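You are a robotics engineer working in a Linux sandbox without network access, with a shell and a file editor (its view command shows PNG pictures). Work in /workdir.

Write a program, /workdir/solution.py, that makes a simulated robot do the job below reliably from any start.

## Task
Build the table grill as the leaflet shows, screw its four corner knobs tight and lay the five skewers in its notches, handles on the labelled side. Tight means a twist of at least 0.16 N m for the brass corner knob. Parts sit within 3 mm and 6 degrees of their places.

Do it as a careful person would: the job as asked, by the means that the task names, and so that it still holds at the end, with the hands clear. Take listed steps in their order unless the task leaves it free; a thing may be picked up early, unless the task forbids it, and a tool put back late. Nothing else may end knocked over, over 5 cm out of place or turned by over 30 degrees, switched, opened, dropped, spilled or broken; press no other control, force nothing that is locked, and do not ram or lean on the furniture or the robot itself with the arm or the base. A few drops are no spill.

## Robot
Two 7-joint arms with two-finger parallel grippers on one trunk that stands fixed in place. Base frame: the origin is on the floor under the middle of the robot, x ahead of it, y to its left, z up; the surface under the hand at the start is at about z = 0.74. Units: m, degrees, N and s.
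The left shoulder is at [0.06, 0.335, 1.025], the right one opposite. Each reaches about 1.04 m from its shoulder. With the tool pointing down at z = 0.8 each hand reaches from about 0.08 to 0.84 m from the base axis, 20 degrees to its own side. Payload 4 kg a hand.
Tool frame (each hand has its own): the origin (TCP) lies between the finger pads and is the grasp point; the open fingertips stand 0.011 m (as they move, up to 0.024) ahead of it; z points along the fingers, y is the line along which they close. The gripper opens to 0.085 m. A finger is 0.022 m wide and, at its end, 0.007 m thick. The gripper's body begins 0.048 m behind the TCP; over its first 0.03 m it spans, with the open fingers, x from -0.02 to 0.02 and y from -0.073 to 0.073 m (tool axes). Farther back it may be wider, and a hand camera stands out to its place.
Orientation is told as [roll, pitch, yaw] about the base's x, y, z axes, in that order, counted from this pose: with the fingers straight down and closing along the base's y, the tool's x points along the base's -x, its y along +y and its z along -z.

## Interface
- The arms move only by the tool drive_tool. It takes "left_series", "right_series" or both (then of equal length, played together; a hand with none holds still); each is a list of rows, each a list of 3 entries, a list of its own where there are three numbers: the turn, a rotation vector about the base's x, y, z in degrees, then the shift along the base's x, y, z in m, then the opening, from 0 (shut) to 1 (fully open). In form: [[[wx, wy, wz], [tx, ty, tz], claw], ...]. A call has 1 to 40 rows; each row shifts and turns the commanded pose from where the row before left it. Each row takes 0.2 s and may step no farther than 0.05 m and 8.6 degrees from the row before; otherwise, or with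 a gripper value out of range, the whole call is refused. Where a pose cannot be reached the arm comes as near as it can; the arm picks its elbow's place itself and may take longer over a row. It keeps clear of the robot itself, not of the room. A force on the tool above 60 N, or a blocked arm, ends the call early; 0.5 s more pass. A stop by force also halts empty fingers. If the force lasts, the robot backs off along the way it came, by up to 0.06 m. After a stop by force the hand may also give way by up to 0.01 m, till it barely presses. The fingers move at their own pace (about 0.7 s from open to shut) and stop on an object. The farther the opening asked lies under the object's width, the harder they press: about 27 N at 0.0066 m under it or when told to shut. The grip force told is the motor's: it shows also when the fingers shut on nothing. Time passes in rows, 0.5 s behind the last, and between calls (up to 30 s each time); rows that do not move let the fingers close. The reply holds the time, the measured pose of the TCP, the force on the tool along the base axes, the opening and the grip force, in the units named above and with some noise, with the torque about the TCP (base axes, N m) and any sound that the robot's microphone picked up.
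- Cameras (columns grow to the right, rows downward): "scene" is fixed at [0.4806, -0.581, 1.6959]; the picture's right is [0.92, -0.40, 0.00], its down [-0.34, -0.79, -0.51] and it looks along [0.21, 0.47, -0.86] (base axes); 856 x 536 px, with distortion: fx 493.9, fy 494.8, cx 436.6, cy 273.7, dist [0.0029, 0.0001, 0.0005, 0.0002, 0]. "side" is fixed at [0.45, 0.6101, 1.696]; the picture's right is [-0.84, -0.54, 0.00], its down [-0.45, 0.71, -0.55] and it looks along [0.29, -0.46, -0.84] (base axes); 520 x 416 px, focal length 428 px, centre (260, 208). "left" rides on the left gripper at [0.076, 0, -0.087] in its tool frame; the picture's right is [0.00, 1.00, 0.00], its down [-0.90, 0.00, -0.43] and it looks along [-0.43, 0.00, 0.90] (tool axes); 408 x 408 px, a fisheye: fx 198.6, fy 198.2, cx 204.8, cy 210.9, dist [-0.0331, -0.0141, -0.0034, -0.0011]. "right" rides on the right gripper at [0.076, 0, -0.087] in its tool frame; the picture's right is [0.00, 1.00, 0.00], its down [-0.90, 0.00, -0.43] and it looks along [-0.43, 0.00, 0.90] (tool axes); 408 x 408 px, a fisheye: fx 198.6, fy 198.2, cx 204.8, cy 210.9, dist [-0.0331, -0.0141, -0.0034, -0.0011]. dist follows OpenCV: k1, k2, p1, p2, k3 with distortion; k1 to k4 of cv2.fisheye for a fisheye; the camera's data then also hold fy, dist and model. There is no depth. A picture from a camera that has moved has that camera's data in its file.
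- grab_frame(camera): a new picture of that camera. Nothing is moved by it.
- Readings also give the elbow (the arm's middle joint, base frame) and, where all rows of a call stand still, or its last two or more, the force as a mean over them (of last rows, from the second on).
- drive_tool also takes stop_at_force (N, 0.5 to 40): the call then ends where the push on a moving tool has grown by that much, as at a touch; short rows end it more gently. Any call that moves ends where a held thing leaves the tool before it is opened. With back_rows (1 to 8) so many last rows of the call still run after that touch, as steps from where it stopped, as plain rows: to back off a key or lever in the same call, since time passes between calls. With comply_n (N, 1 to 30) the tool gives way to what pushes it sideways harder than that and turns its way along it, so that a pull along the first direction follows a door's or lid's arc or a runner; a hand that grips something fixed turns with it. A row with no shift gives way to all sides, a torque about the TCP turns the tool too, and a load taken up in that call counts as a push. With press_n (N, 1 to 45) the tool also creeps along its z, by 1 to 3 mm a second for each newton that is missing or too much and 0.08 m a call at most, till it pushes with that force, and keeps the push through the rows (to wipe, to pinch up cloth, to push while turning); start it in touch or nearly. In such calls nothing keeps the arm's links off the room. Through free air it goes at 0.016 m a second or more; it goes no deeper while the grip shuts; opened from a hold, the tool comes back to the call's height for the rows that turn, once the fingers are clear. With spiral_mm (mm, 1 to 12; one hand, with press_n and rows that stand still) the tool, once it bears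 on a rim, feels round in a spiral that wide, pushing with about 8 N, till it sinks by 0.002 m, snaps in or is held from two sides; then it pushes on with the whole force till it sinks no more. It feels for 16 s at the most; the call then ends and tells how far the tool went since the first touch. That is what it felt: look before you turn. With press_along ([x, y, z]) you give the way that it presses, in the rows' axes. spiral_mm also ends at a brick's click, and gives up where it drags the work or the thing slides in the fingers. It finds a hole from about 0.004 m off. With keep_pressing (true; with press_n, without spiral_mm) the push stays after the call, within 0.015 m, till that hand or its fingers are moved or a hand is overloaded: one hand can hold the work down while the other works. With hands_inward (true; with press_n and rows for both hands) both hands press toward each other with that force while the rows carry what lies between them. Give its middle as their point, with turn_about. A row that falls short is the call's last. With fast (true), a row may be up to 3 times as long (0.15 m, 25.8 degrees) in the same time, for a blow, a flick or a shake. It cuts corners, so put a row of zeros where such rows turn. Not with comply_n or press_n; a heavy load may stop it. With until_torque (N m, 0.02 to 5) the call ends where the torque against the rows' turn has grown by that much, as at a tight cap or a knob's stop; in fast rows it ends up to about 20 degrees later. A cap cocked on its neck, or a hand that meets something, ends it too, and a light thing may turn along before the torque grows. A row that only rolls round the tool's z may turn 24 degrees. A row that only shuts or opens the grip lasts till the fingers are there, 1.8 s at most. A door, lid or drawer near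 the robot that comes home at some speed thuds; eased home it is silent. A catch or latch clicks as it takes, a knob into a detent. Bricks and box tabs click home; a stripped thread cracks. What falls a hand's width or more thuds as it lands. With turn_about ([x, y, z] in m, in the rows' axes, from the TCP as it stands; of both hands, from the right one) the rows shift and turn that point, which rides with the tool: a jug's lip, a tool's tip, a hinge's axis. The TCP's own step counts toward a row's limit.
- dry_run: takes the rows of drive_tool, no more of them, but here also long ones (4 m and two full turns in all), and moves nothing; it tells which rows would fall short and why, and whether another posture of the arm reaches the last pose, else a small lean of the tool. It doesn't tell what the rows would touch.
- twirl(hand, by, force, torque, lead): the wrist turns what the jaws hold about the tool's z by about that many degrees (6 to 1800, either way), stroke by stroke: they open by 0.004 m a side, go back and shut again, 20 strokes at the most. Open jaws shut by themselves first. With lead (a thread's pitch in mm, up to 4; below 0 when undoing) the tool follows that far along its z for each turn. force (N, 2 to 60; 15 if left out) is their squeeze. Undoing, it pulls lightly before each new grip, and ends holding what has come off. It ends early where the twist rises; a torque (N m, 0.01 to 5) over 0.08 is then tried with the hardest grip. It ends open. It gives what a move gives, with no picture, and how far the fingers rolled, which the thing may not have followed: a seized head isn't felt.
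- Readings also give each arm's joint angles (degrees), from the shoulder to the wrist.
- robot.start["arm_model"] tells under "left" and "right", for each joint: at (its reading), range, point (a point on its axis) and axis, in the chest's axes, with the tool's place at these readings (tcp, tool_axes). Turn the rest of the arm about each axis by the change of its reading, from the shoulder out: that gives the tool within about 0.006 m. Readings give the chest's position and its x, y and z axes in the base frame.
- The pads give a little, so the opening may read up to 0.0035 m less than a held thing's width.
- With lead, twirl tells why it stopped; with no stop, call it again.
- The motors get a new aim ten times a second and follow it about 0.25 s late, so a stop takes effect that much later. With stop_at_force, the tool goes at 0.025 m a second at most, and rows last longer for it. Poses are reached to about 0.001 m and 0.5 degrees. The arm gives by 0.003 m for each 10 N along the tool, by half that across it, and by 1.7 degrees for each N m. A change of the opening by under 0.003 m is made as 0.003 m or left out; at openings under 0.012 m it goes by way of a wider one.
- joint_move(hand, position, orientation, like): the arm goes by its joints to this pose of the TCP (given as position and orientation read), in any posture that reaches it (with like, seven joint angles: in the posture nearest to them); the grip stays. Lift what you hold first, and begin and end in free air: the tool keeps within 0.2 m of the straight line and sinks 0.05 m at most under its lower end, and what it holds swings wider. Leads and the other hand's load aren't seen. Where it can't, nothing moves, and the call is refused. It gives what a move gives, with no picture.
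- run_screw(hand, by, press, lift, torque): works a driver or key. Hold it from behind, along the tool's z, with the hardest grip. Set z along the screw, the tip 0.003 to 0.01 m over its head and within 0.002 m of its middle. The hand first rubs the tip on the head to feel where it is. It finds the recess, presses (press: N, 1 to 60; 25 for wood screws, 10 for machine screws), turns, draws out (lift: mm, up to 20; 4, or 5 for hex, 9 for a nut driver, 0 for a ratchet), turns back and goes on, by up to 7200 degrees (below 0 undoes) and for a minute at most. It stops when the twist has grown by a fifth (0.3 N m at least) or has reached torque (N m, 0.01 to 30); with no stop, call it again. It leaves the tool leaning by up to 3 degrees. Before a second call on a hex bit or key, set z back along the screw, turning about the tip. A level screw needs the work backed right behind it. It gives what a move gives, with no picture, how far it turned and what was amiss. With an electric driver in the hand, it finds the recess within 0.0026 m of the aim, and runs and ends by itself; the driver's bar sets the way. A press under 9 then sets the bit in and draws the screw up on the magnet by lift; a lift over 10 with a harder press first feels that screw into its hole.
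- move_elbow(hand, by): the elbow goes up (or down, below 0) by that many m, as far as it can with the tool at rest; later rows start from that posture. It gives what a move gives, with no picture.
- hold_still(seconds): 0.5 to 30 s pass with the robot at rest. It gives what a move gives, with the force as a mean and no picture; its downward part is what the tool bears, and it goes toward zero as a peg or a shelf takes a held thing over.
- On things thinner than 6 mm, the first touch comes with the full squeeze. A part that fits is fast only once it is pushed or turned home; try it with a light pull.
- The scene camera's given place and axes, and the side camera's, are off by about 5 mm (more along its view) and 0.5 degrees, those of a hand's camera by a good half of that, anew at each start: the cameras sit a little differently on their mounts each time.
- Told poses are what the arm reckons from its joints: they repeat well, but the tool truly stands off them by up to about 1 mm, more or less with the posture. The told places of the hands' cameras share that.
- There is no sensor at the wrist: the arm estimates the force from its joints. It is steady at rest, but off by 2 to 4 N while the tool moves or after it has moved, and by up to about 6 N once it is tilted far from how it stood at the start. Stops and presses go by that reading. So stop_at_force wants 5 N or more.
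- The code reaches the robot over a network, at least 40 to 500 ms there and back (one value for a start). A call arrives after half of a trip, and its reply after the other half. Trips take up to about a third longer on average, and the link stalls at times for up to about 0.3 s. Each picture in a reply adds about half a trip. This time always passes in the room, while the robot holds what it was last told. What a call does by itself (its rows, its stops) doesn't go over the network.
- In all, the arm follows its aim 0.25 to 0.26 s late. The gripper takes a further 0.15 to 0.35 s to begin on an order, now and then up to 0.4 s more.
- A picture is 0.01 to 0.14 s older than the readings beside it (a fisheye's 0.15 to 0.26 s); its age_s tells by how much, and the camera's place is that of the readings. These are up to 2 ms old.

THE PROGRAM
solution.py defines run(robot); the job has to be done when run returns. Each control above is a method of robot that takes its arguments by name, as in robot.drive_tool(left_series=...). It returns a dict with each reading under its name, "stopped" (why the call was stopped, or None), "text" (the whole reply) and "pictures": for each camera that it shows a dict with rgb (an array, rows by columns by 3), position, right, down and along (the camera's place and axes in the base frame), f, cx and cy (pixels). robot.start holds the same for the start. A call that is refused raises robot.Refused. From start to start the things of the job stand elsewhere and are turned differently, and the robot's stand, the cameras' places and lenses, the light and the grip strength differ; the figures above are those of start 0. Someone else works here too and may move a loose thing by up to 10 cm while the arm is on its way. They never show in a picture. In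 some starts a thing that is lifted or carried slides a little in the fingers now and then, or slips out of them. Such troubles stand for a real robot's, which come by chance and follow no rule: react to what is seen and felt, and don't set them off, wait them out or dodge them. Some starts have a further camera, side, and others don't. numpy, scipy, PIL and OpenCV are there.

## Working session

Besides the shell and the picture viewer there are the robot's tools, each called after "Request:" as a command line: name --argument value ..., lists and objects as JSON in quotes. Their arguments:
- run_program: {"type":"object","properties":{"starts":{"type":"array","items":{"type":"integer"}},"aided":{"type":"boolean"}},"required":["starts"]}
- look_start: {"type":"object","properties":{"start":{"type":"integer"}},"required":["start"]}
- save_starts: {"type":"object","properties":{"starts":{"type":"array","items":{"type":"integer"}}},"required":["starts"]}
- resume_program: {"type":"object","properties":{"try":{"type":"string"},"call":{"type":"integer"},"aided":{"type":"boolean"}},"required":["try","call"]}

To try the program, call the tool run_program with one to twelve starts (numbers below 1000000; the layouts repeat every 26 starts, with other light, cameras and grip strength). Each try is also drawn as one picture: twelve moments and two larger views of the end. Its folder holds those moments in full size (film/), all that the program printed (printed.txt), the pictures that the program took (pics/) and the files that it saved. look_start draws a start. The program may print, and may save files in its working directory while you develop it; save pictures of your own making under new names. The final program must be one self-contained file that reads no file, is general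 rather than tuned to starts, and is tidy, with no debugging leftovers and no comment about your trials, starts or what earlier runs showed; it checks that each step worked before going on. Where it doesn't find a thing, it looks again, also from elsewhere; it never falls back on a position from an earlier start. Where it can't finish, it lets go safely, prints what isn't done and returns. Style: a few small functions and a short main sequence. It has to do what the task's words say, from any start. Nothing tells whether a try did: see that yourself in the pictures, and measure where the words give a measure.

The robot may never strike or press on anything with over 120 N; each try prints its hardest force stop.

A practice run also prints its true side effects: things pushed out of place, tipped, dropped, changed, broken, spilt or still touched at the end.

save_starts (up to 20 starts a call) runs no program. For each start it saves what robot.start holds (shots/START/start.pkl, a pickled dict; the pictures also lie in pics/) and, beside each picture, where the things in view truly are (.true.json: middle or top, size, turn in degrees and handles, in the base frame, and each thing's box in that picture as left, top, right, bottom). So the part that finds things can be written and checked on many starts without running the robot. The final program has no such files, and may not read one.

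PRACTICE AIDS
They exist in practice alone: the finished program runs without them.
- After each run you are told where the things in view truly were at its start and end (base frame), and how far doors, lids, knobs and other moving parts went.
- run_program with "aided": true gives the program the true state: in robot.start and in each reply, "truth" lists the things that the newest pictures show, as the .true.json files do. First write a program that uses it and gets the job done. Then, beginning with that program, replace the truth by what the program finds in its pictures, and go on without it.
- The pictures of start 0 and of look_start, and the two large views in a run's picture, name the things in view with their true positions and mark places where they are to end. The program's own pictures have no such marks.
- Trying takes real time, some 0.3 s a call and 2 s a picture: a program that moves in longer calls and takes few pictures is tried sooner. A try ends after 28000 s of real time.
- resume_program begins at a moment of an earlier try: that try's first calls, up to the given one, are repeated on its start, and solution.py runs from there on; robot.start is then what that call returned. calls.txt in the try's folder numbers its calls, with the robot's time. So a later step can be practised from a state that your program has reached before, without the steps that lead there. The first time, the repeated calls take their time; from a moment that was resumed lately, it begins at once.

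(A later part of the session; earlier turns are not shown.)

```bash
cd /workdir && cat src/d_arms.py src/e_shop.py
```

```text
# ---------------------------------------------------------------- the arms

UPPER_ARM, FOREARM, WRIST = 0.4208, 0.3143, 0.3094
REACH = 0.728
CLEAR_HEIGHT = TABLE + 0.18


def hand_down(p, facing, lean=0.0, toward=0.0):
    """The fingers down but for a lean toward one compass direction, with the camera on the side of another."""
    return Pose(p, turn(turn(Z, toward) @ -Y, lean) @ turn(Z, facing) @ turn(X, 180))


class Arm:
    def __init__(self, robot, state, name):
        self.robot, self.state, self.name = robot, state, name
        self.side = 1 if name == "left" else -1
        self.shoulder = state["chest position"] + vec(0.06, 0.335 * self.side, 0)
        self.home = hand_down((0.46, 0.51 * self.side, 1.0), 0)
        self.opening = min(self.gap, OPEN)
        self.eye, self.bias, self.white = Pose(), 0 * X, None
        self.load, self.grasp, self.plan = None, None, None
        self.hold = None     # the tool's pose, as the arm reckons it, in the load's frame

    def read(self, key):
        return self.state[f"{self.name}_{key}"]

    @property
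    def pose(self):
        R = Rotation.from_euler("xyz", self.read("orientation"), degrees=True).as_matrix()
        return Pose(self.read("position") + self.bias, R @ turn(Y, 180))

    @property
    def gap(self):
        return float(self.read("finger_gap"))

    @property
    def balls(self):
        """The hand with what it holds, in the tool frame."""
        balls = hand_balls(round(self.gap, 3))
        if self.load is None:
            return balls
        hull = self.load.kind.hull
        return np.vstack([balls, np.c_[self.hold.inv() @ hull[:, :3], hull[:, 3]]])

    @property
    def body(self):
        """Balls that fill the hand and the arm where they are now."""
        balls, pose, elbow = hand_balls(round(self.gap, 3)), self.pose, self.read("elbow")
        links = np.vstack([np.linspace(pose.back(WRIST).p, elbow, 7), np.linspace(elbow, self.shoulder, 8)])
        return np.vstack([np.c_[pose @ balls[:, :3], balls[:, 3]], np.c_[links, np.full(15, 0.065)]])

    def posture(self, poses):
        """For tool poses, with the elbow up and a little out: the reach to the wrist, and in degrees the wrist's bend,
        the forearm's roll, the hand's whole twist against the elbow's hinge and the upper arm's stoop."""
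        way = poses.back(WRIST).p - self.shoulder
        reach, way = norm(way), unit(way)
        hinge, length = unit(np.cross(Z + 0.2 * self.side * Y, way)), np.clip(reach, 0.2, 0.734)[..., None]
        ahead = (UPPER_ARM ** 2 - FOREARM ** 2 + length ** 2) / (2 * length)
        forearm = unit((length - ahead) * way - np.sqrt(UPPER_ARM ** 2 - ahead ** 2) * np.cross(way, hinge))
        roll = np.degrees(np.arctan2(dot(hinge, poses.z), dot(np.cross(hinge, forearm), poses.z)))
        hinge = hinge - (forearm + poses.z) * (dot(hinge, poses.z) / (1 + dot(forearm, poses.z)))[..., None]
        twist = np.degrees(np.arctan2(-dot(hinge, poses.x), -dot(hinge, poses.y)))
        return reach, angle(forearm, poses.z), roll, twist, angle(way, Z) - np.degrees(np.arccos(ahead[..., 0] / UPPER_ARM))

    def cramp(self, poses):
        """By how many degrees tool poses take the wrist or the shoulder too near to where they stop or flip over."""
        _, bend, roll, _, stoop = self.posture(poses)
        return np.max([bend - 106, 20 - bend, np.abs(roll) - 90, 8 - stoop], axis=0)

    def strain(self, poses):
        """How awkward tool poses are for this arm; endless where it can't take them."""
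        (reach, _, roll, twist, _), cramp = self.posture(poses), self.cramp(poses)
        wrist, spin = poses.back(WRIST).p, np.abs(twist) + 0.6 * np.abs(roll)
        able = (reach < REACH) & (reach > 0.35) & (cramp < 0) & (spin < 155)
        able &= (wrist[..., 0] > 0.25) & (wrist[..., 1] * self.side > -0.2) & (wrist[..., 2] > TABLE + 0.1)
        return np.where(able, 2 * np.exp((reach - REACH) / 0.012) + 1.5 * np.exp(cramp / 8) + 1.5 * np.exp((spin - 155) / 15), np.inf)

    def eased(self, pose):
        """A pose drawn in toward the shoulder as far as it takes to make it an easy one."""
        pulls = np.linspace(0, 0.2, 21)
        poses = pose + pulls[:, None] * unit((self.shoulder - pose.back(WRIST).p) * (1, 1, 0))
        return poses[(self.strain(poses) + 30 * pulls).argmin()]

    def between(self, start, end, t, twist):
        """Poses on the way from one with that twist: the wrist goes straight, and the hand turns the way it is free to."""
        tilt = unit(np.cross(start.z, end.z)) * angle(start.z, end.z)
        roll = rotvec((turn(tilt) @ start.R).T @ end.R)[2]
        roll += 360 * np.round((self.posture(end)[3] - twist - roll) / 360)
        R = turn(tilt, t) @ start.R @ turn(Z, t * roll)
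        return Pose(start.back(WRIST).p + t[:, None] * (end.back(WRIST).p - start.back(WRIST).p), R).back(-WRIST)

    def path(self, targets, step=0.048, spin=8.4):
        joints = self.read("joint angles")
        chain, twist, t = [self.pose[None]], self.side * (joints[4] + joints[6]), np.linspace(0, 1, 81)
        for target in targets:
            poses = self.between(chain[-1][-1], target, t, twist)
            steps, reach = poses[:-1].twist_to(poses[1:]), self.posture(poses)[0]
            elbow = np.sqrt(np.maximum(UPPER_ARM + FOREARM - reach, 0)) / 0.06
            need = np.max([norm(steps[:, :3]) * MM / step, norm(steps[:, 3:]) / spin, np.abs(np.diff(elbow))], axis=0)
            gone = np.cumsum(np.r_[0, need + 1e-6])
            ticks = np.interp(np.linspace(0, gone[-1], int(gone[-1]) + 2), gone, t)
            chain.append(self.between(chain[-1][-1], target, ticks[1:], twist))
            twist = self.posture(target)[3]
        return Pose.join(chain)

    def rows(self, path, rest=0):
        claw = min(self.opening / OPEN, 1.0)
        steps = [[rotvec(b.R @ a.R.T).tolist(), (b.p - a.p).tolist(), claw] for a, b in zip(path[:-1], path[1:])]
        return steps + [[[0, 0, 0], [0, 0, 0], claw]] * rest

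    def call(self, control, **arguments):
        try:
            reply = getattr(self.robot, control)(**arguments)
        except self.robot.Refused as refusal:
            raise Trouble(f"{control} was refused: {refusal}")
        self.state.update(reply)
        return reply

    def drive(self, rows, **options):
        """Tells whether a touch or a twist, if one was asked for, ended the rows early."""
        for i in range(0, len(rows), 40):
            reply = self.call("drive_tool", **{f"{self.name}_series": rows[i:i + 40]}, **options)
            stopped = reply["stopped"]
            if self.load is not None and self.opening == 0 and ("left the tool" in str(stopped) or self.gap < 0.4 * self.grasp.width):
                self.load.pose = self.pose @ self.hold.inv()
                thing, self.load = self.load, None
                raise Slip(thing)
            if "force" in str(stopped) and not options:
                raise Trouble(f"the {self.name} hand struck something: {stopped}")
            if "out of reach" in reply["text"] or (stopped and not options):
                note(0, 'stuck', self.name, stopped, self.read('position'), self.read('orientation'), self.read('joint angles'), self.read('force'), reply['text'][:500].replace('\n', ' '))  #dev
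                raise Stuck(f"the {self.name} arm stopped short: {stopped or 'out of reach'}")
            if stopped:
                return True
        return False

    def move(self, *targets, step=0.048, spin=8.4, rest=0, **options):
        return self.drive(self.rows(self.path(targets, step, spin), rest), **options)

    def settle(self, target):
        """Comes to rest at a pose close by, taking out what the arm falls short of it."""
        for _ in range(3):
            self.move(target, step=0.01, spin=3, rest=1)
            if norm(self.pose.twist_to(target) * (1, 1, 1, 2, 2, 2)) < 0.4:
                return

    def open_to(self, opening):
        self.opening = opening
        self.drive(self.rows(self.pose[None], 1))

    def raised(self, pose, height=CLEAR_HEIGHT):
        balls = self.balls
        return self.eased(pose + Z * max(height - ((pose @ balls[:, :3])[:, 2] - balls[:, 3]).min(), 0))

    def detours(self, target):
        """Lists of poses by way of which a target may be reached: the plain ones, then some drawn by lot."""
        start, random = self.pose, np.random.default_rng(0)
        up, down, direct = self.raised(start), self.raised(target), self.path([target], 0.02, 2)
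        middle = direct[len(direct) // 2]
        hub = Pose((min(middle.p[0], 0.55), *middle.p[1:]), turn(np.cross(middle.z, -Z), 50) @ middle.R)
        yield from ([], [up], [down], [up, down], [up, self.raised(hub, CLEAR_HEIGHT + 0.05), down])
        for i in range(24):
            out, into = (end.back(random.choice((0, 0.05))) + random.uniform(0, 0.12) * Z for end in (start, target))
            height = CLEAR_HEIGHT + random.uniform(0, 0.08)
            high = (out, hub + random.normal(0, 0.06, 3), into) if i % 2 else (out, into)
            yield [out, *(self.raised(pose, height) for pose in high), into]

    def route(self, target, solids):
        """The first way to a pose that keeps well clear of these solids and of the joints' ends, else the clearest."""
        ways = []
        for vias in self.detours(target):
            poses = self.path(vias + [target], 0.02, 8)
            reach, cramp = self.posture(poses)[0], self.cramp(poses)
            gaps, gone = solids.clearance(poses, self.balls), np.cumsum(norm(np.diff(poses.p, axis=0, prepend=poses.p[:1])))
            wanted = np.minimum(np.minimum(gaps[0] + 0.15 * gone, gaps[-1] + 0.15 * (gone[-1] - gone)), 0.03)
            if gaps.min() > min(0.004, gaps[0] - 0.001, gaps[-1] - 0.001) and reach.max() < max(reach[0], reach[-1], REACH) + 0.002:
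                ways.append(((gaps - wanted).min() - 0.02 * (cramp.max() > max(cramp[0], 0) + 6), vias))
                if ways[-1][0] > -0.003 - 0.001 * len(ways):
                    break
        if not ways:
            raise NoWay(f"no clear way for the {self.name} arm")
        slack, vias = max(ways, key=lambda way: way[0])
        note(2, 'travel', self.name, len(ways), len(vias), '%.3f' % slack)  #dev
        return [via for via in vias for _ in range(2)] + [target]

    def travel(self, target, solids):
        """Goes to a pose; where the arm sticks it tries more slowly, and at last from a fresh posture."""
        for attempt, pace in enumerate((1, 0.5, 0.6)):
            joints = self.read("joint angles")
            try:
                if attempt == 2 or min(joints[1], joints[5]) < -15:
                    self.unwind(solids)
                self.move(*self.route(target, solids), step=0.048 * pace, spin=8.4 * pace, rest=1)
                return self.lift_elbow()
            except Stuck:
                if attempt == 2 or norm(self.read("force")) > 15:
                    raise

    def reckon(self, joints):
        """The tool's poses for rows of joint angles."""
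        model, pose = self.state["arm_model"][self.name], Pose(self.state["chest position"], np.transpose(self.state["chest axes"]))
        for point, axis, changes in zip(model["point"], model["axis"], (joints - model["at"]).T):
            pose = pose @ spun(axis, changes, point)
        return pose @ Pose(model["tcp"], np.transpose(model["tool_axes"]))

    def unwind(self, solids):
        """Goes up and then by its joints to an easy posture, in short stages and in the order that keeps clearest."""
        with contextlib.suppress(Trouble):
            self.move(*self.route(self.raised(self.pose, CLEAR_HEIGHT + 0.05), solids), rest=1)
        start, easy = vec(*self.read("joint angles")), vec(-15, 25, 0, 80, 0, 70, 0)
        halfways = start + (easy - start) * np.repeat(grid(*[(0.5, 0, 1)] * 3), (1, 3, 3), axis=1)
        ways = [np.vstack([np.linspace(start, halfway, 16), np.linspace(halfway, easy, 16)]) for halfway in halfways]
        way = max(ways, key=lambda way: solids.clearance(self.reckon(way), self.balls).clip(-1, 0.05).sum())
        note(0, 'unwind', self.name, start, way[16], solids.clearance(self.reckon(way), self.balls).min())  #dev
        for joints, pose in zip(way[3::4], self.reckon(way[3::4])):
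            orientation = Rotation.from_matrix(pose.R @ turn(Y, 180)).as_euler("xyz", degrees=True)
            self.call("joint_move", hand=self.name, position=pose.p.tolist(), orientation=orientation.tolist(), like=joints.tolist())

    def lift_elbow(self):
        way = unit(self.pose.back(WRIST).p - self.shoulder)
        if angle(np.cross(way, self.read("elbow") - self.shoulder), np.cross(way, Z + 0.2 * self.side * Y)) > 50:
            note(1, 'elbow', self.name, self.read("elbow"))  #dev
            self.call("move_elbow", hand=self.name, by=0.25)


# ---------------------------------------------------------------- keeping track of the table

def all_vantages():
    """Tool poses from which the camera sees the origin, the directions it then looks in, and what each costs."""
    rows = grid((0.18, 0.23, 0.29), range(0, 360, 30), (35, 52, 70), range(0, 360, 30), range(4))
    distance, bearing, dip, spin, aim = rows.T
    sight = turn(Z, bearing) @ turn(Y, 90 + dip)
    offsets = turn([(-14, 0, 0), (-14, 28, 0), (-14, -28, 0), (-35, 0, 0)])[aim.astype(int)]
    tools = Pose(-distance[:, None] * sight[..., 2], sight @ turn(Z, spin) @ offsets) @ MOUNT.inv()
    return tools, sight[..., 2], 8 * distance + 0.25 * (aim > 0) + (angle(tools.z, -Z) / 65) ** 4


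VANTAGES, SIGHTS, VANTAGE_COSTS = all_vantages()
# Camera places and facings for the left hand; the right one mirrors them.
SURVEYS = (((0.56, 0.52, 30), (0.80, 0.46, 10), (0.78, 0.20, -15), (0.54, 0.16, -30), (0.52, 0.36, -100)),
           ((0.50, 0.62, -40), (0.72, 0.60, -90), (0.82, 0.32, 70), (0.68, 0.30, 120), (0.62, 0.02, 60), (0.50, 0.22, 20)))
PAN_VIEWS = ((-125, 25, -90), (-70, 35, -80), (-20, 25, -20), (20, 40, 30), (65, 22, 10))


class Shop:
    """The robot and what it knows of the things on the table."""

    def __init__(self, robot):
        state = dict(robot.start)
        self.arms = [Arm(robot, state, name) for name in ("left", "right")]
        self.things, self.pan, self.bench = [], None, None
        self.pan_home, self.pan_goal = None, None
        self.lost = []       # where things were last seen that are to be looked for
        self.turned, self.tight = collections.Counter(), set()     # by the knobs' seats
        self.oriented = self.started = self.checked = False
        self.random = np.random.default_rng(1)

    def other(self, arm):
        return self.arms[arm is self.arms[0]]

    def besides(self, *things):
        return [thing for thing in self.things if thing not in things]

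    @property
    def grill(self):
        return [thing for thing in self.things if thing is self.pan or thing.seat is not None]

    def loose(self, kind):
        return [thing for thing in self.things if thing.kind is kind and thing.seat is None]

    def occupant(self, seat):
        return next((thing for thing in self.things if thing.seat is seat), None)

    def forget(self, thing):
        """Notes that a thing has to be looked for."""
        if thing is self.pan:
            self.oriented = False
        elif thing in self.things:
            self.things.remove(thing)
            self.lost.append(thing.middle)

    def obstacles(self, arm):
        return Solids.join([solids_of(self.besides(arm.load)), Solids.of_balls(self.other(arm).body + (0, 0, 0, 0.02))])

    def go(self, arm, target):
        arm.travel(target, self.obstacles(arm))

    def park(self, arm):
        if norm(arm.pose.p - arm.home.p) > 0.02:
            self.go(arm, arm.home)

    def look(self, arm):
        picture = arm.call("grab_frame", camera=arm.name)["pictures"][arm.name]
        keep_picture(self, arm, picture)  #dev
        return View(picture, arm, self.other(arm).body)

    def look_from(self, arm, tool):
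        self.go(arm, arm.eased(tool))
        return self.look(arm)

    def go_to_see(self, arm, points, taste, subject=None):
        """Takes the camera to the best free place to see these points from; taste is a cost for each line of sight."""
        tools, now = VANTAGES + points.mean(0), arm.pose
        cost = VANTAGE_COSTS + arm.strain(tools) + taste + norm(tools.p - now.p) + angle(tools.z, now.z) / 150
        cost += np.abs(arm.posture(tools)[3] - arm.posture(now)[3]) / 200 + 0.2 * self.random.random(len(cost))
        cost += 4 * (angle((tools @ MOUNT).inv() @ points, Z) > 52).mean(1)
        obstacles, fingers, options = self.obstacles(arm), Solids.of_balls(finger_balls(arm.opening)), []
        screens = Solids.join([solids_of(self.besides(subject)), Solids.of_balls(self.other(arm).body)])
        for i in np.argsort(cost)[:800]:
            if not np.isfinite(cost[i]) or sum(option[0] < cost[i] for option in options) >= 3:
                break
            if obstacles.gaps(tools[i], arm.balls).min(initial=1) > 0.03:
                hidden = screens.hide(points, (tools[i] @ MOUNT).p) | fingers.hide(tools[i].inv() @ points, MOUNT.p)
                options.append((cost[i] + 4 * hidden.mean(), i))
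        for _, i in sorted(options)[:4]:
            with contextlib.suppress(NoWay):
                return self.go(arm, tools[i])
        raise Trouble(f"no place for the {arm.name} camera")

    def views_of(self, arm, points, count=2, subject=None):
        """Pictures of some points from directions that differ well."""
        views = []
        for _ in range(count):
            taste = sum(3 * np.exp(-(angle(SIGHTS, points.mean(0) - view.camera.p) / 45) ** 2) for view in views)
            self.go_to_see(arm, points, taste, subject)
            views.append(self.look(arm))
        return views

    def survey(self, stations):
        views = []
        for arm in self.arms:
            self.park(self.other(arm))
            arm.opening = 0
            for x, y, facing in stations:
                tool = hand_down(0 * X, arm.side * facing, 25, arm.side * np.clip(facing, -40, 40))
                views.append(self.look_from(arm, tool + (vec(x, arm.side * y, 1.06) - (tool @ MOUNT).p)))
            if arm.white is None:
                arm.white = table_colour([view for view in views if view.arm is arm])
        return views

    def pan_views(self, arm):
        self.park(self.other(arm))
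        views = []
        for facing, lean, toward in PAN_VIEWS:
            tool = hand_down(0 * X, arm.side * facing, lean, arm.side * toward)
            tool += self.pan.pose.p + 0.05 * Z - tool @ MOUNT @ vec(0, -0.035, 0.248)
            views.append(self.look_from(arm, tool + Z * max(TABLE + 0.175 - tool.p[2], 0)))
        return views

    def find_pan(self):
        """Finds the pan, and by it the cameras' seats on their mounts; gives the views that it has taken."""
        views = []
        for stations in SURVEYS:
            views += self.survey(stations)
            if found := discover(PAN, views, [], level_grid(Pose(TABLE * Z), (0.45, 1), (-0.4, 0.4)), 1):
                break
        else:
            raise Trouble("the pan is not to be seen")
        if self.pan is None:
            self.things, self.pan = found, found[0]
        self.place_pan(found[0].pose)
        poses, others = {}, solids_of(self.besides(self.pan))
        for arm in self.arms[::-1]:
            views += self.pan_views(arm)
            poses[arm] = calibrate(arm, self.pan.pose, [view for view in views if view.arm is arm], others)
        self.place_pan(levelled(Pose(*(np.mean([getattr(p, part) for p in poses.values()], axis=0) for part in "pR"))))
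        for arm, pose in poses.items():
            arm.bias = arm.bias + self.pan.pose.p - pose.p
        return views

    def get_bearings(self):
        views = self.find_pan()
        if self.bench is None:
            self.pan_home = self.pan_goal = self.pan.pose
            self.find_furniture(views)
        self.find_parts(views)
        if any(self.missing(kind) for kind in PARTS):
            self.find_parts(views + self.survey(SURVEYS[1]))
        self.oriented = True

    def find_furniture(self, views):
        starts = Pose(self.pan.pose.p + grid(np.arange(-0.12, 0.13, 0.012), np.arange(-0.12, 0.13, 0.012), [0]))
        self.bench = Thing(BENCH, Evidence(BENCH, views, self.things).climb(starts))
        places = self.bench.pose @ grid(np.arange(0.13, 0.3, 0.015), np.arange(-0.2, 0.21, 0.015), [0])
        starts = Pose.join([Pose(places, turn(Z, yaw)) @ LEAFLET.upright for yaw in (-8, 0, 8)])
        leaflet = Evidence(LEAFLET, views, self.things).focus(places.mean(0) + 0.1 * Z, 8).climb(starts)
        self.things += [self.bench, Thing(LEAFLET, leaflet)]

    def missing(self, kind):
        return len(kind.seats) - sum(thing.kind is kind for thing in self.things)

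    def find_parts(self, views, places=None):
        for kind in PARTS:
            if self.missing(kind):
                homes = [self.bench.pose @ home for home in kind.homes if places is None]
                homes += [self.pan.pose @ seat for seat in kind.seats if self.occupant(seat) is None and self.started]
                area = level_grid(self.bench.pose, (-0.24, 0.4), (-0.61, 0.61)) if places is None else places
                found = discover(kind, views, self.things, area, self.missing(kind), homes)
                self.things += found
                for thing in found: judge(self, thing, 'found')  #dev

    def look_around(self, point, count):
        arm, centre = self.arms[int(point[1] < 0)], vec(*point[:2], TABLE)
        self.park(self.other(arm))
        arm.opening = 0
        return self.views_of(arm, centre + grid((-0.04, 0.04), (-0.04, 0.04), [0.05]), count)

    def search_around(self, point):
        """Looks for missing parts near a point, then all over the table, then round the grill, then from elsewhere."""
        views = self.look_around(point, 3)
        self.find_parts(views, level_grid(Pose((*point[:2], TABLE)), (-0.15, 0.15), (-0.15, 0.15), 0.004))
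        corners = self.pan.pose @ grid((-0.09, 0.09), (-0.13, 0.13), [0])
        for more in (lambda: self.survey(SURVEYS[0]), lambda: [view for at in corners for view in self.look_around(at, 2)],
                     lambda: self.survey(SURVEYS[1])):
            if any(self.missing(kind) for kind in PARTS):
                views += more()
                self.find_parts(views)

    def refine(self, thing, views, scale=0.5):
        """Fits a thing to fresh views, the last of which too has to bear it out."""
        kind, others = thing.kind, self.besides(thing)
        evidence = Evidence(kind, views, others)
        seats = [(pose, -0.03) for pose in (self.pan.pose @ seat for seat in kind.seats) if norm(pose.p - thing.pose.p) < 0.012]
        pose = evidence.sharpened(thing.pose, scale, seats)
        merit, latest = evidence.merit(pose), Evidence(kind, views[-1:], others).merit(pose, 0.4)
        if min(merit - 0.05, latest + 0.2 * len(seats)) < LIKELY:
            note(0, 'gone', thing.kind.name, '%.2f %.2f' % (merit, latest), (thing.pose @ kind.spot * 1000).round())  #dev
            raise Gone(thing)
        thing.pose = kind.like(pose, thing.pose)
        judge(self, thing, 'refined %.2f %.2f' % (merit, latest))  #dev

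    def inspect(self, arm, thing):
        self.park(self.other(arm))
        return self.views_of(arm, thing.pose @ thing.kind.landmarks, 2, thing)

    def place_pan(self, pose):
        step = pose @ self.pan.pose.inv()
        for thing in self.grill:
            thing.pose = step @ thing.pose

    def register(self, views):
        """Follows the pan, and sets each view right by where it shows the pan."""
        others = solids_of(self.besides(self.pan))
        pose = fit_edges(PAN, self.pan.pose, views, others, vec(1.5, 1.5, 0.1, 0.02, 0.02, 0.6))
        self.place_pan(levelled(pose))
        for view in views:
            seen = fit_edges(PAN, self.pan.pose, [view], others, vec(0.4, 0.4, 0.4, 0.05, 0.05, 0.1), 0 * WOBBLE)
            view.correction = self.pan.pose @ seen.inv()
        share = edge_share(PAN, self.pan.pose, views, others)
        judge(self, self.pan, 'pan %.2f' % share, 2)  #dev
        if share < (0.4 if len(self.grill) < 4 else 0.15):
            raise Gone(self.pan)

    def see_load(self, arm, views, scale=1.0):
        """Finds how the part sits between the fingers, which leave it free only to slide along their pads."""
        thing, kind, hold, tool = arm.load, arm.load.kind, arm.grasp.hold, views[0].correction @ arm.pose
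        evidence = Evidence(kind, views, [other for other in self.besides(thing) if other.kind.colour == kind.colour])
        evidence.solids = solids_of(self.besides(thing))
        pose = evidence.refit(tool @ hold.inv(), scale * kind.slide, tool_frame(hold.p, -Z, hold.y), 0.2 * WOBBLE)
        slid = hold.twist_to(pose.inv() @ tool)
        thing.pose, arm.hold = pose, pose.inv() @ arm.pose
        arm.grasp = arm.grasp._replace(hold=hold.nudged(slid * IN_PADS))
        note(1, 'slid', slid, '%.2f' % evidence.merit(pose))  #dev
        judge(self, thing, 'held')  #dev
```

```bash
cd /workdir && cat src/f_plan.py && cat dev/notes.py dev/fake.py
```

```text
# ---------------------------------------------------------------- planning

Plan = collections.namedtuple("Plan", "cost thing arm grasp start end final")
EASY = 7     # the effort up to which no other way is looked for


def efforts(arm, kind, pose, solids, picking, allowed=True, lift=0.03):
    """For each grasp, the least effort of taking a part from a pose or bringing it there, and the like pose that has it."""
    poses = pose @ kind.same
    tools = poses[:, None] @ (kind.picks if picking else kind.holds)
    cost = np.where(allowed, np.maximum(arm.strain(tools), arm.strain(tools + lift * Z)), np.inf)
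    for i, g in np.argwhere(np.isfinite(cost)):
        grasp = kind.grasps[g]
        gaps = solids.gaps(tools[i, g], hand_balls(grasp.opening if picking else grasp.width + RELEASE))
        cost[i, g] += 4 * np.exp(-gaps / 0.003).sum() + grasp.cost / 2 if gaps.min(initial=1) > 0 else np.inf
    return cost.min(0), poses[cost.argmin(0)]


def fewest(costs, count=12):
    return np.isfinite(costs) & (costs <= np.sort(costs)[:count].max())


def free_rests(shop, thing, count):
    """Poses in which a thing could be put down, clear of the others and well clear of where the pan is or will be."""
    kind, found = thing.kind, []
    clutter = Solids.join([solids_of(shop.besides(shop.bench, thing)), shop.bench.solids[1:]])
    pans = Solids.join([PAN.solids.at(pose) for pose in (shop.pan.pose, shop.pan_home, shop.pan_goal)])
    for _ in range(40 * count):
        pose = shop.bench.pose @ kind.rest(shop.random)
        if clutter.gaps(pose, kind.hull).min(initial=1) > 0.015 and pans.gaps(pose, kind.hull).min(initial=1) > 0.06:
            found.append(pose)
            if len(found) == count:
                break
    return found


class Moves:
    """The ways of getting a thing to a goal; the more often it has failed, the more the choice is left to chance."""

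    def __init__(self, shop, thing, goal):
        self.shop, self.thing, self.solids = shop, thing, solids_of(shop.besides(thing))
        kind, self.take = thing.kind, {}
        self.bring = {arm: efforts(arm, kind, goal, self.solids, False, kind.firm, kind.hover) for arm in shop.arms}
        for arm in shop.arms:
            cost, poses = efforts(arm, kind, thing.pose, self.solids, True)
            self.take[arm] = cost + np.clip(thing.tries - 1, 0, 4) * shop.random.random(len(cost)), poses
        self.ease = min(cost.min() for cost, _ in self.take.values())
        self.direct = min((self.plan(arm, self.bring[arm], True) for arm in shop.arms), key=lambda plan: plan.cost)

    def plan(self, arm, bringing, final, extra=0):
        total = self.take[arm][0] + bringing[0] + extra
        g = total.argmin()
        return Plan(total[g], self.thing, arm, self.thing.kind.grasps[g], self.take[arm][1][g], bringing[1][g], final)

    def by_rest(self, best):
        """The best plan that puts it down where it is easier to take on from, if that is better than a given one."""
        shop, kind = self.shop, self.thing.kind
        for rest in free_rests(shop, self.thing, 40 + 120 // len(kind.same)) if np.isfinite(self.ease) else ():
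            onward = min((efforts(arm, kind, rest, self.solids, True, fewest(cost, 24))[0] + cost).min() for arm, (cost, _) in self.bring.items())
            onward = 2 + min(onward, 30 + angle(rest.z, Z) / 10)
            for arm in shop.arms if onward + self.ease < best.cost else ():
                bringing = efforts(arm, kind, rest, self.solids, False, fewest(self.take[arm][0], 24))
                best = min(best, self.plan(arm, bringing, False, onward), key=lambda plan: plan.cost)
        return best


def plan_move(shop, things, goal, aside=False):
    """The easiest move of one of these things to a goal, or else aside to where it can be taken there from."""
    moves = min((Moves(shop, thing, goal) for thing in things), key=lambda moves: min(
        moves.direct.cost, EASY + 3 + moves.ease) + moves.thing.tries + 8 * norm(moves.thing.middle - shop.pan.pose.p))
    best = moves.direct._replace(cost=np.inf) if aside else moves.direct
    if best.cost > EASY:
        best = moves.by_rest(best)
    if not np.isfinite(best.cost):
        moves.thing.tries += 1
        raise Trouble(f"no way to move the {moves.thing.kind.name}")
    note(0, 'plan', best.thing.kind.name, best.arm.name, '%.1f' % best.cost, best.final, (best.thing.middle * 1000).round(), 'lean %.0f slant %.0f' % (angle(best.grasp.hold.z, -Z), angle(best.grasp.pick.z, best.grasp.hold.z)), '' if best.final else (best.end.p * 1000).round())  #dev
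    return best


def solids_with_pan_at(shop, pose, *left_out):
    grill = solids_of(shop.grill).at(pose @ shop.pan.pose.inv())
    return Solids.join([grill, solids_of(shop.besides(*shop.grill, *left_out))])


def least_effort(shop, thing, solids):
    """Of taking a thing with a firm grasp."""
    return min(efforts(arm, thing.kind, thing.pose, solids, True, thing.kind.firm)[0].min() for arm in shop.arms)


def plan_room(shop, thing):
    """The effort of taking a thing, and where the pan is for that; it may give way while its posts are free."""
    options = [(least_effort(shop, thing, solids_of(shop.besides(thing))), shop.pan.pose)]
    for size, way in itertools.product((0.015, 0.03), (X, -X, Y, -Y)) if options[0][0] > 2 * EASY and len(shop.grill) < 6 else ():
        pose = shop.pan.pose + size * way
        if not blockers(shop, pose):
            options.append((EASY + least_effort(shop, thing, solids_with_pan_at(shop, pose, thing)), pose))
    return min(options, key=lambda option: option[0])


def shut_in(shop, kind):
    """The parts whose turn comes after this kind's and that can be taken now, but hardly once the grill has grown."""
    for index in range(max(PARTS.index(kind) + 1, PARTS.index(END_WALL)), len(PARTS)):
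        built = [Thing(PAN, shop.pan_home)] + [Thing(k, shop.pan_home @ seat) for k in PARTS[:index + 1] for seat in k.seats]
        for thing in shop.loose(PARTS[index]):
            if thing.tries < 3 and solids_of(built).gaps(thing.pose, thing.kind.hull).min(initial=1) < 0.1:
                left = [other for other in shop.besides(thing, *shop.grill) if other.kind not in PARTS[:index]]
                then = least_effort(shop, thing, solids_of(left + built))
                note(2, 'shut in?', thing.kind.name, '%.1f' % then)  #dev
                if then > EASY and then > plan_room(shop, thing)[0] + 2:
                    yield thing


def blockers(shop, goal):
    """The things that the pan would meet if it were slid to a goal."""
    start = shop.pan.pose
    way, low = start.nudged(np.c_[np.linspace(0, 1, 6)] * start.twist_to(goal)), PAN.hull[PAN.hull[:, 2] < 0.08]
    return [thing for thing in shop.besides(*shop.grill) if thing.solids.bar(way, low, 0.006)]


def plan_slide(shop, kind, seat):
    """Where the pan has to be for a seat to be within easy reach; for the smaller parts, that is where it stood."""
    if kind not in (GRATE, LONG_WALL):
        return shop.pan_home if kind is END_WALL and len(shop.grill) < 6 else shop.pan.pose

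    def effort(twist):
        goal = shop.pan.pose.nudged(twist)
        in_the_way = blockers(shop, goal) if any(twist) else []
        if any(thing.kind not in PARTS or thing.kind is LONG_WALL for thing in in_the_way):
            return np.inf
        solids = solids_with_pan_at(shop, goal, *in_the_way, *shop.loose(kind))
        least = min(efforts(arm, kind, goal @ seat, solids, False, kind.firm, kind.hover)[0].min() for arm in shop.arms)
        return least + norm(twist[:3]) / 40 + abs(twist[5]) / 12 + 3 * len(in_the_way)

    twists = sorted(grid((0, -15, -30, -60, -90), [0], [0], [0], [0], range(-20, 21, 5)), key=norm)
    best = twists[0] if effort(twists[0]) < 5 else min(twists, key=effort)
    if any(best): note(0, 'slide', best, effort(best))  #dev
    return shop.pan.pose.nudged(best)


import pickle, time
np.set_printoptions(precision=1, suppress=True, linewidth=200)
DEV = dict(n=0, shop=None, log=None)
def start_notes(shop):
    DEV['shop'] = shop; DEV['log'] = open('log.txt', 'w')
def note(level, *a):
    if DEV['shop'] is None: return
    line = '%4.0f c%3.0f p%d ' % (DEV['shop'].arms[0].state['time'], time.process_time(), DEV['n']) + '  ' * level + ' '.join(map(str, a))
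    print(line, file=DEV['log'], flush=True)
_print = print
def print(*a, **k):
    if 'file' not in k: note(0, '!!', *a)
    _print(*a, **k)
def keep_picture(shop, arm, picture):
    DEV['n'] += 1
    st = {k: v for k, v in arm.state.items() if k not in ('pictures', 'arm_model')}
    pic = dict(picture); pic['rgb'] = cv2.imencode('.png', picture['rgb'])[1]
    d = dict(arm=arm.name, pic=pic, state=st, others=shop.other(arm).body,
             arms={a.name: (a.eye.p, a.eye.R, a.bias, a.white) for a in shop.arms},
             things=[(t.kind.name, np.array(t.pose.p), np.array(t.pose.R), t.seat is not None, t is arm.load) for t in shop.things])
    pickle.dump(d, open('p%03d.pkl' % DEV['n'], 'wb'))
    DEV.setdefault('truth', []).insert(0, st.get('truth') or [])
TRUE = {'pan': ('pan', (0, 0, 0.061), 90), 'grate': ('grate', (0, 0, 0.014), 90), 'long wall': ('notched', (0, 0, 0.035), 0),
        'end wall': ('end wall', (0, -0.014, 0.035), 0), 'knob': ('knob', (0, 0, 0.01175), None), 'skewer': ('skewer', (0, 0, 0), 90)}
def judge(shop, thing, tag, level=1):
    key, centre, dyaw = TRUE[thing.kind.name]; c = thing.pose @ vec(*centre); text = ''
    lists = DEV.get('truth', [])[:40 if tag == 'found' else 2]
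    near = [t for l in lists for t in l if key in t['name']]
    if near:
        t = min(near, key=lambda t: round(norm(t['centre'] - c), 2 + (tag == 'found')) if tag == 'found' else norm(t['centre'] - c) > 0.02)
        if norm(t['centre'] - c) > 0.02: t = min(near, key=lambda t: norm(t['centre'] - c))
        yaw = np.degrees(np.arctan2(thing.pose.x[1], thing.pose.x[0]))
        text = 'err %s yaw %.1f tilt %.1f/%.1f' % ((c - t['centre']) * 1000, 0 if dyaw is None else (yaw - t['yaw'] - dyaw + 90) % 180 - 90, angle(thing.pose.z, Z), t['tilt'])
    note(level, tag, thing.kind.name, (c * 1000).round(), text)
KEYS = {0: [0.4419, 0.1268, 1.0612], 1: [0.4462, 0.1102, 1.0862], 2: [0.5416, 0.0495, 1.0967], 3: [0.5029, 0.2048, 1.0571], 4: [0.495, 0.2255, 1.0127], 5: [0.4924, 0.2299, 1.0405], 6: [0.5216, 0.1518, 1.0177], 7: [0.5286, 0.1261, 1.0177], 8: [0.4113, 0.2056, 1.0898], 9: [0.4223, 0.181, 1.1117], 10: [0.4531, 0.0794, 1.0262], 11: [0.4995, 0.2139, 1.0402], 12: [0.5112, 0.1847, 1.033], 13: [0.4725, 0.2691, 1.0501], 14: [0.4883, 0.2399, 1.0089], 15: [0.4676, 0.2768, 1.0192], 16: [0.4636, 0.2835, 1.1047], 17: [0.4733, 0.2674, 1.0507], 18: [0.4199, 0.1867, 1.0712], 19: [0.4407, 0.1301, 1.0624], 20: [0.4416, 0.1284, 1.0755], 21: [0.4907, 0.2334, 1.0686], 22: [0.4777, 0.26, 1.056], 23: [0.4461, 0.1105, 1.1121], 24: [0.3246, 0.5567, 1.0609], 25: [0.4935, 0.2263, 1.0649]}

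def knob_truth(arm):
    r = arm.robot.grab_frame(camera=arm.name)
    return [(t['centre'], t['yaw']) for t in r.get('truth', []) if 'knob' in t['name'] and norm(t['centre'] - arm.pose.p) < 0.04 or 'pan' in t['name']]
"""Kinematic stand-in for the robot: tests planning and flow on the true layouts."""
import sys; sys.path.insert(0,'/workdir/dev')
from pk import *
import pk
exec(open('/workdir/dev/data.py').read())
import json,traceback
class Fake:
    class Refused(Exception): pass
    def __init__(s,start,truth):
        s.start={k:v for k,v in pickle.load(open(f'/workdir/shots/{start%26}/start.pkl','rb')).items() if k not in('pictures','arm_model','truth')}
        s.state=dict(s.start); s.start['chest position']=s.state['chest position']=np.array(s.start['chest position'])
        s.arms={n:Arm(s,s.state,n) for n in('left','right')}; s.true=truth; s.held={}; s.hits={}; s.turn=collections.Counter(); s.hook=None
        for a in s.arms.values(): s.put(a,a.pose)
    def put(s,a,pose):
        n=a.name; s.state[n+'_position']=np.array(pose.p); s.state[n+'_orientation']=Rotation.from_matrix(pose.R@turn(Y,180)).as_euler('xyz',degrees=True)
        reach,bend,roll,twist=a.posture(pose); s.state[n+'_joint angles']=[0,0,0,0,0,0,a.side*float(twist)]
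        way=unit(pose.back(WRIST).p-a.shoulder); hinge=unit(np.cross(Z+0.2*a.side*Y,way)); L=min(reach,0.734); ah=(UPPER_ARM**2-FOREARM**2+L*L)/(2*L)
        s.state[n+'_elbow']=a.shoulder+ah*way+np.sqrt(max(UPPER_ARM**2-ah*ah,0))*np.cross(way,hinge)
        if n in s.held:
            t,h=s.held[n]; new=pose@h.inv()
            if t.kind is PAN:
                if n=='left':
                    step=levelled(new)@t.pose.inv()
                    for o in s.true:
                        if o is t or o.seat: o.pose=step@o.pose
            elif not t.seat: t.pose=new
        return reach,bend
    def check(s,a):
        mine=s.held.get(a.name,(None,))[0]; pose=a.pose; balls=hand_balls(round(a.gap,3))
        for t in s.true:
            if t is mine or (mine is not None and mine.kind is PAN and t.seat): continue
            g=t.solids.gaps(pose,balls).min(initial=1)
            if g<-0.0025 and not(t.kind is KNOB and norm(t.middle-pose.p)<0.02): s.hit('hand',a,t,g)
            if mine is not None and not mine.seat and t.kind is not BENCH and not(mine.kind is KNOB and t.kind is PAN):
                g=t.solids.gaps(mine.pose,mine.kind.hull).min(initial=1)
                if g<-0.0046: s.hit(mine.kind.name,a,t,g)
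        o=s.arms['right' if a.name=='left' else 'left']; g=Solids.of_balls(o.body).gaps(Pose(),a.body).min(initial=1)
        if g<0.0: s.hit('arm',a,Thing(PAN,Pose()),g)
    def hit(s,what,a,t,g):
        k=(what,a.name,t.kind.name,int(s.state['time']//30)*30); s.hits[k]=min(s.hits.get(k,0),round(float(g)*1000,1)); note(1,'HIT',k,'%.1f'%(g*1000),(a.pose.p*1000).round(),(t.middle*1000).round(),[f.name for f in traceback.extract_stack() if f.filename[-11:-9] in('g_',) or 'g_skills' in f.filename][-3:])
    def grip(s,a,opening):
        n=a.name
        if opening>0:
            if n in s.held: s.release(s.held.pop(n)[0])
            s.state[n+'_finger_gap']=opening; return
        if n in s.held or a.gap==0: return
        s.state[n+'_finger_gap']=0.0
        for t in s.true:
            if t.kind is PAN:
                if min(norm(t.pose.inv()@a.pose.p-(-0.0618,y,0.108)) for y in(-.127,.127))<0.004: s.held[n]=(t,t.pose.inv()@a.pose); s.state[n+'_finger_gap']=0.0156
            elif t.kind in PARTS and norm(t.middle-a.pose.p)<0.2:
                tw=((t.pose@t.kind.same)[:,None]@t.kind.picks); tw=Pose.join([tw]).twist_to(a.pose)
                d=norm(tw*((1,1,1,.3,.3,.3) if not(t.kind is KNOB and t.seat) else (1,1,.3,0,0,0))); i,g=divmod(d.argmin(),len(t.kind.grasps))
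                if d.min()<6:
                    gr=t.kind.grasps[g]; s.state[n+'_finger_gap']=gr.width
                    if not(t.kind is KNOB and t.seat): t.seat=None; s.held[n]=(t,t.kind.same[i]@gr.hold)
                    else: s.held[n]=(t,Pose())
                    return
    def release(s,t):
        pan=[o for o in s.true if o.kind is PAN][0]
        for seat in t.kind.seats:
            if not t.seat and norm((pan.pose@seat).p-t.pose.p)<0.005: t.pose=t.kind.like(pan.pose@seat,t.pose); t.seat=True
        if not t.seat and t.kind is not PAN: t.pose=t.pose+Z*(TABLE-(t.pose@t.kind.corners)[:,2].min()) if t.kind is not SKEWER else t.pose+0.0015*Z
    def reply(s,stopped=None,text=''):
        return dict(s.state,stopped=stopped,text=text)
    def drive_tool(s,left_series=None,right_series=None,fast=False,until_torque=None,**o):
        S={n:r for n,r in(('left',left_series),('right',right_series)) if r}; text=''
        for i in range(len(next(iter(S.values())))):
            s.state['time']+=0.2
            for n,rows in S.items():
                w,t,c=rows[i]; a=s.arms[n]
                assert len(rows)<=40 and norm(vec(*w))<=8.6*(1+2*fast) and norm(vec(*t))<=0.05*(1+2*fast),(w,t)
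                s.grip(a,c*OPEN); new=Pose(a.pose.p+t,turn(vec(*w))@a.pose.R); reach,bend,_,tw=a.posture(new)
                if reach>0.7345 or bend>117 or abs(tw)>178: note(0,'FAKE reach %.3f bend %.0f twist %.0f'%(reach,bend,tw)); return s.reply(None,'out of reach')
                s.put(a,new)
                k=s.held.get(n,(None,))[0]
                if k is not None and k.kind is KNOB and k.seat:
                    s.turn[k]-=w[2]
                    if s.turn[k]>2130: return s.reply('the twist rose')
                elif i%2==0 or i==len(rows)-1: s.check(a)
                if s.hook and s.hook(s,a): return s.reply('the held thing left the tool')
        s.state['time']+=1.0
        return s.reply()
    def twirl(s,hand,**o):
        k=min((t for t in s.true if t.kind is KNOB),key=lambda t:norm(t.middle-s.arms[hand].pose.p))
        if s.turn[k]>2130 and k.pose.p[2]>0.855: k.pose=k.pose+-0.006*Z
        return s.reply('rose' if s.turn[k]>2130 else None)
    def move_elbow(s,**o): return s.reply()
    def joint_move(s,hand,position,orientation,like):
        s.put(s.arms[hand],Pose(position,Rotation.from_euler('xyz',orientation,degrees=True).as_matrix()@turn(Y,180))); return s.reply()
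LOG=[]
def note(level,*a):
    line='%5.0f c%3.0f '%(R.state['time'],time.process_time()-T0)+' '.join(map(str,a))
    if level==0: LOG.append(line)
    if DEBUG and level<=int(DEBUG): sys.stdout.write(line+'\n')
pk.note=note; pk.start_notes=lambda shop:None; pk.knob_truth=lambda *a:''; pk.print=lambda *a:note(0,'!!',*a)
class V:
    def __init__(s,arm): s.arm=arm; s.camera=arm.pose@MOUNT; s.correction=Pose()
def nearest(thing): return min((t for t in R.true if t.kind is thing.kind),key=lambda t:norm(t.middle-thing.middle))
def find_parts(self,views,places=None):
    for t in R.true:
        if t.kind in PARTS and self.missing(t.kind) and all(norm(o.middle-t.middle)>0.008 for o in self.things if o.kind is t.kind): self.things.append(Thing(t.kind,t.pose))
def find_pan(self):
    self.survey(SURVEYS[0]); self.pan=Thing(PAN,[t for t in R.true if t.kind is PAN][0].pose); self.things=[self.pan]
    for arm in self.arms[::-1]: self.pan_views(arm)
    return []
def find_furniture(self,views):
    self.things+=[Thing(t.kind,t.pose) for t in R.true if t.kind in(BENCH,LEAFLET)]; self.bench=self.things[1]
def refine(self,thing,views,scale=0.5):
    t=nearest(thing)
    if norm(t.middle-thing.middle)>0.015: raise Gone(thing)
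    thing.pose=thing.kind.like(t.pose,thing.pose)
def see_load(self,arm,views,scale=1):
    arm.load.pose=arm.load.kind.like(R.held[arm.name][0].pose,arm.load.pose); arm.hold=arm.load.pose.inv()@arm.pose
Shop.find_parts,Shop.find_pan,Shop.find_furniture,Shop.refine,Shop.see_load=find_parts,find_pan,find_furniture,refine,see_load
Shop.look=lambda self,arm:V(arm); Shop.register=lambda self,views:self.place_pan(nearest(self.pan).pose); pk.table_colour=lambda v:1
FULL=pickle.load(open('/workdir/tmp/layouts.pkl','rb'))
def world(start):
    return [Thing(KINDS[n],Pose(p,Rm)) for n,p,Rm in FULL[start%26]]
def play(start,change=None,hook=None):
    global R,T0
    T0=time.process_time(); LOG.clear(); truth=world(start)
    if change: change(truth)
    R=Fake(start,truth); R.hook=hook; run(R)
    ok=sum(bool(t.seat) for t in truth)==15 and sum(v>2130 for v in R.turn.values())==4
    plans=[l for l in LOG if ' plan ' in l]; bad=[l for l in LOG if '!! While' in l or 'drawn' in l or 'FAKE' in l or 'Not done' in l]
    cost=[float(l.split(' True ')[0].split()[-1]) for l in plans if ' True ' in l]
    out='%d %s t%.0f c%.0f relays %d slides %d maxcost %.1f'%(start,'ok' if ok else 'FAILED',R.state['time'],time.process_time()-T0,sum(' False ' in l for l in plans)//2,sum(' slide ' in l for l in LOG),max(cost,default=0))
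    sys.stdout.write(out+(' HITS %s'%R.hits if R.hits else '')+''.join('\n      '+l[:150] for l in bad[:6])+'\n'); sys.stdout.flush()
    return ok
if __name__=='__main__':
    for s in map(int,sys.argv[1].split(',')): play(s)
```

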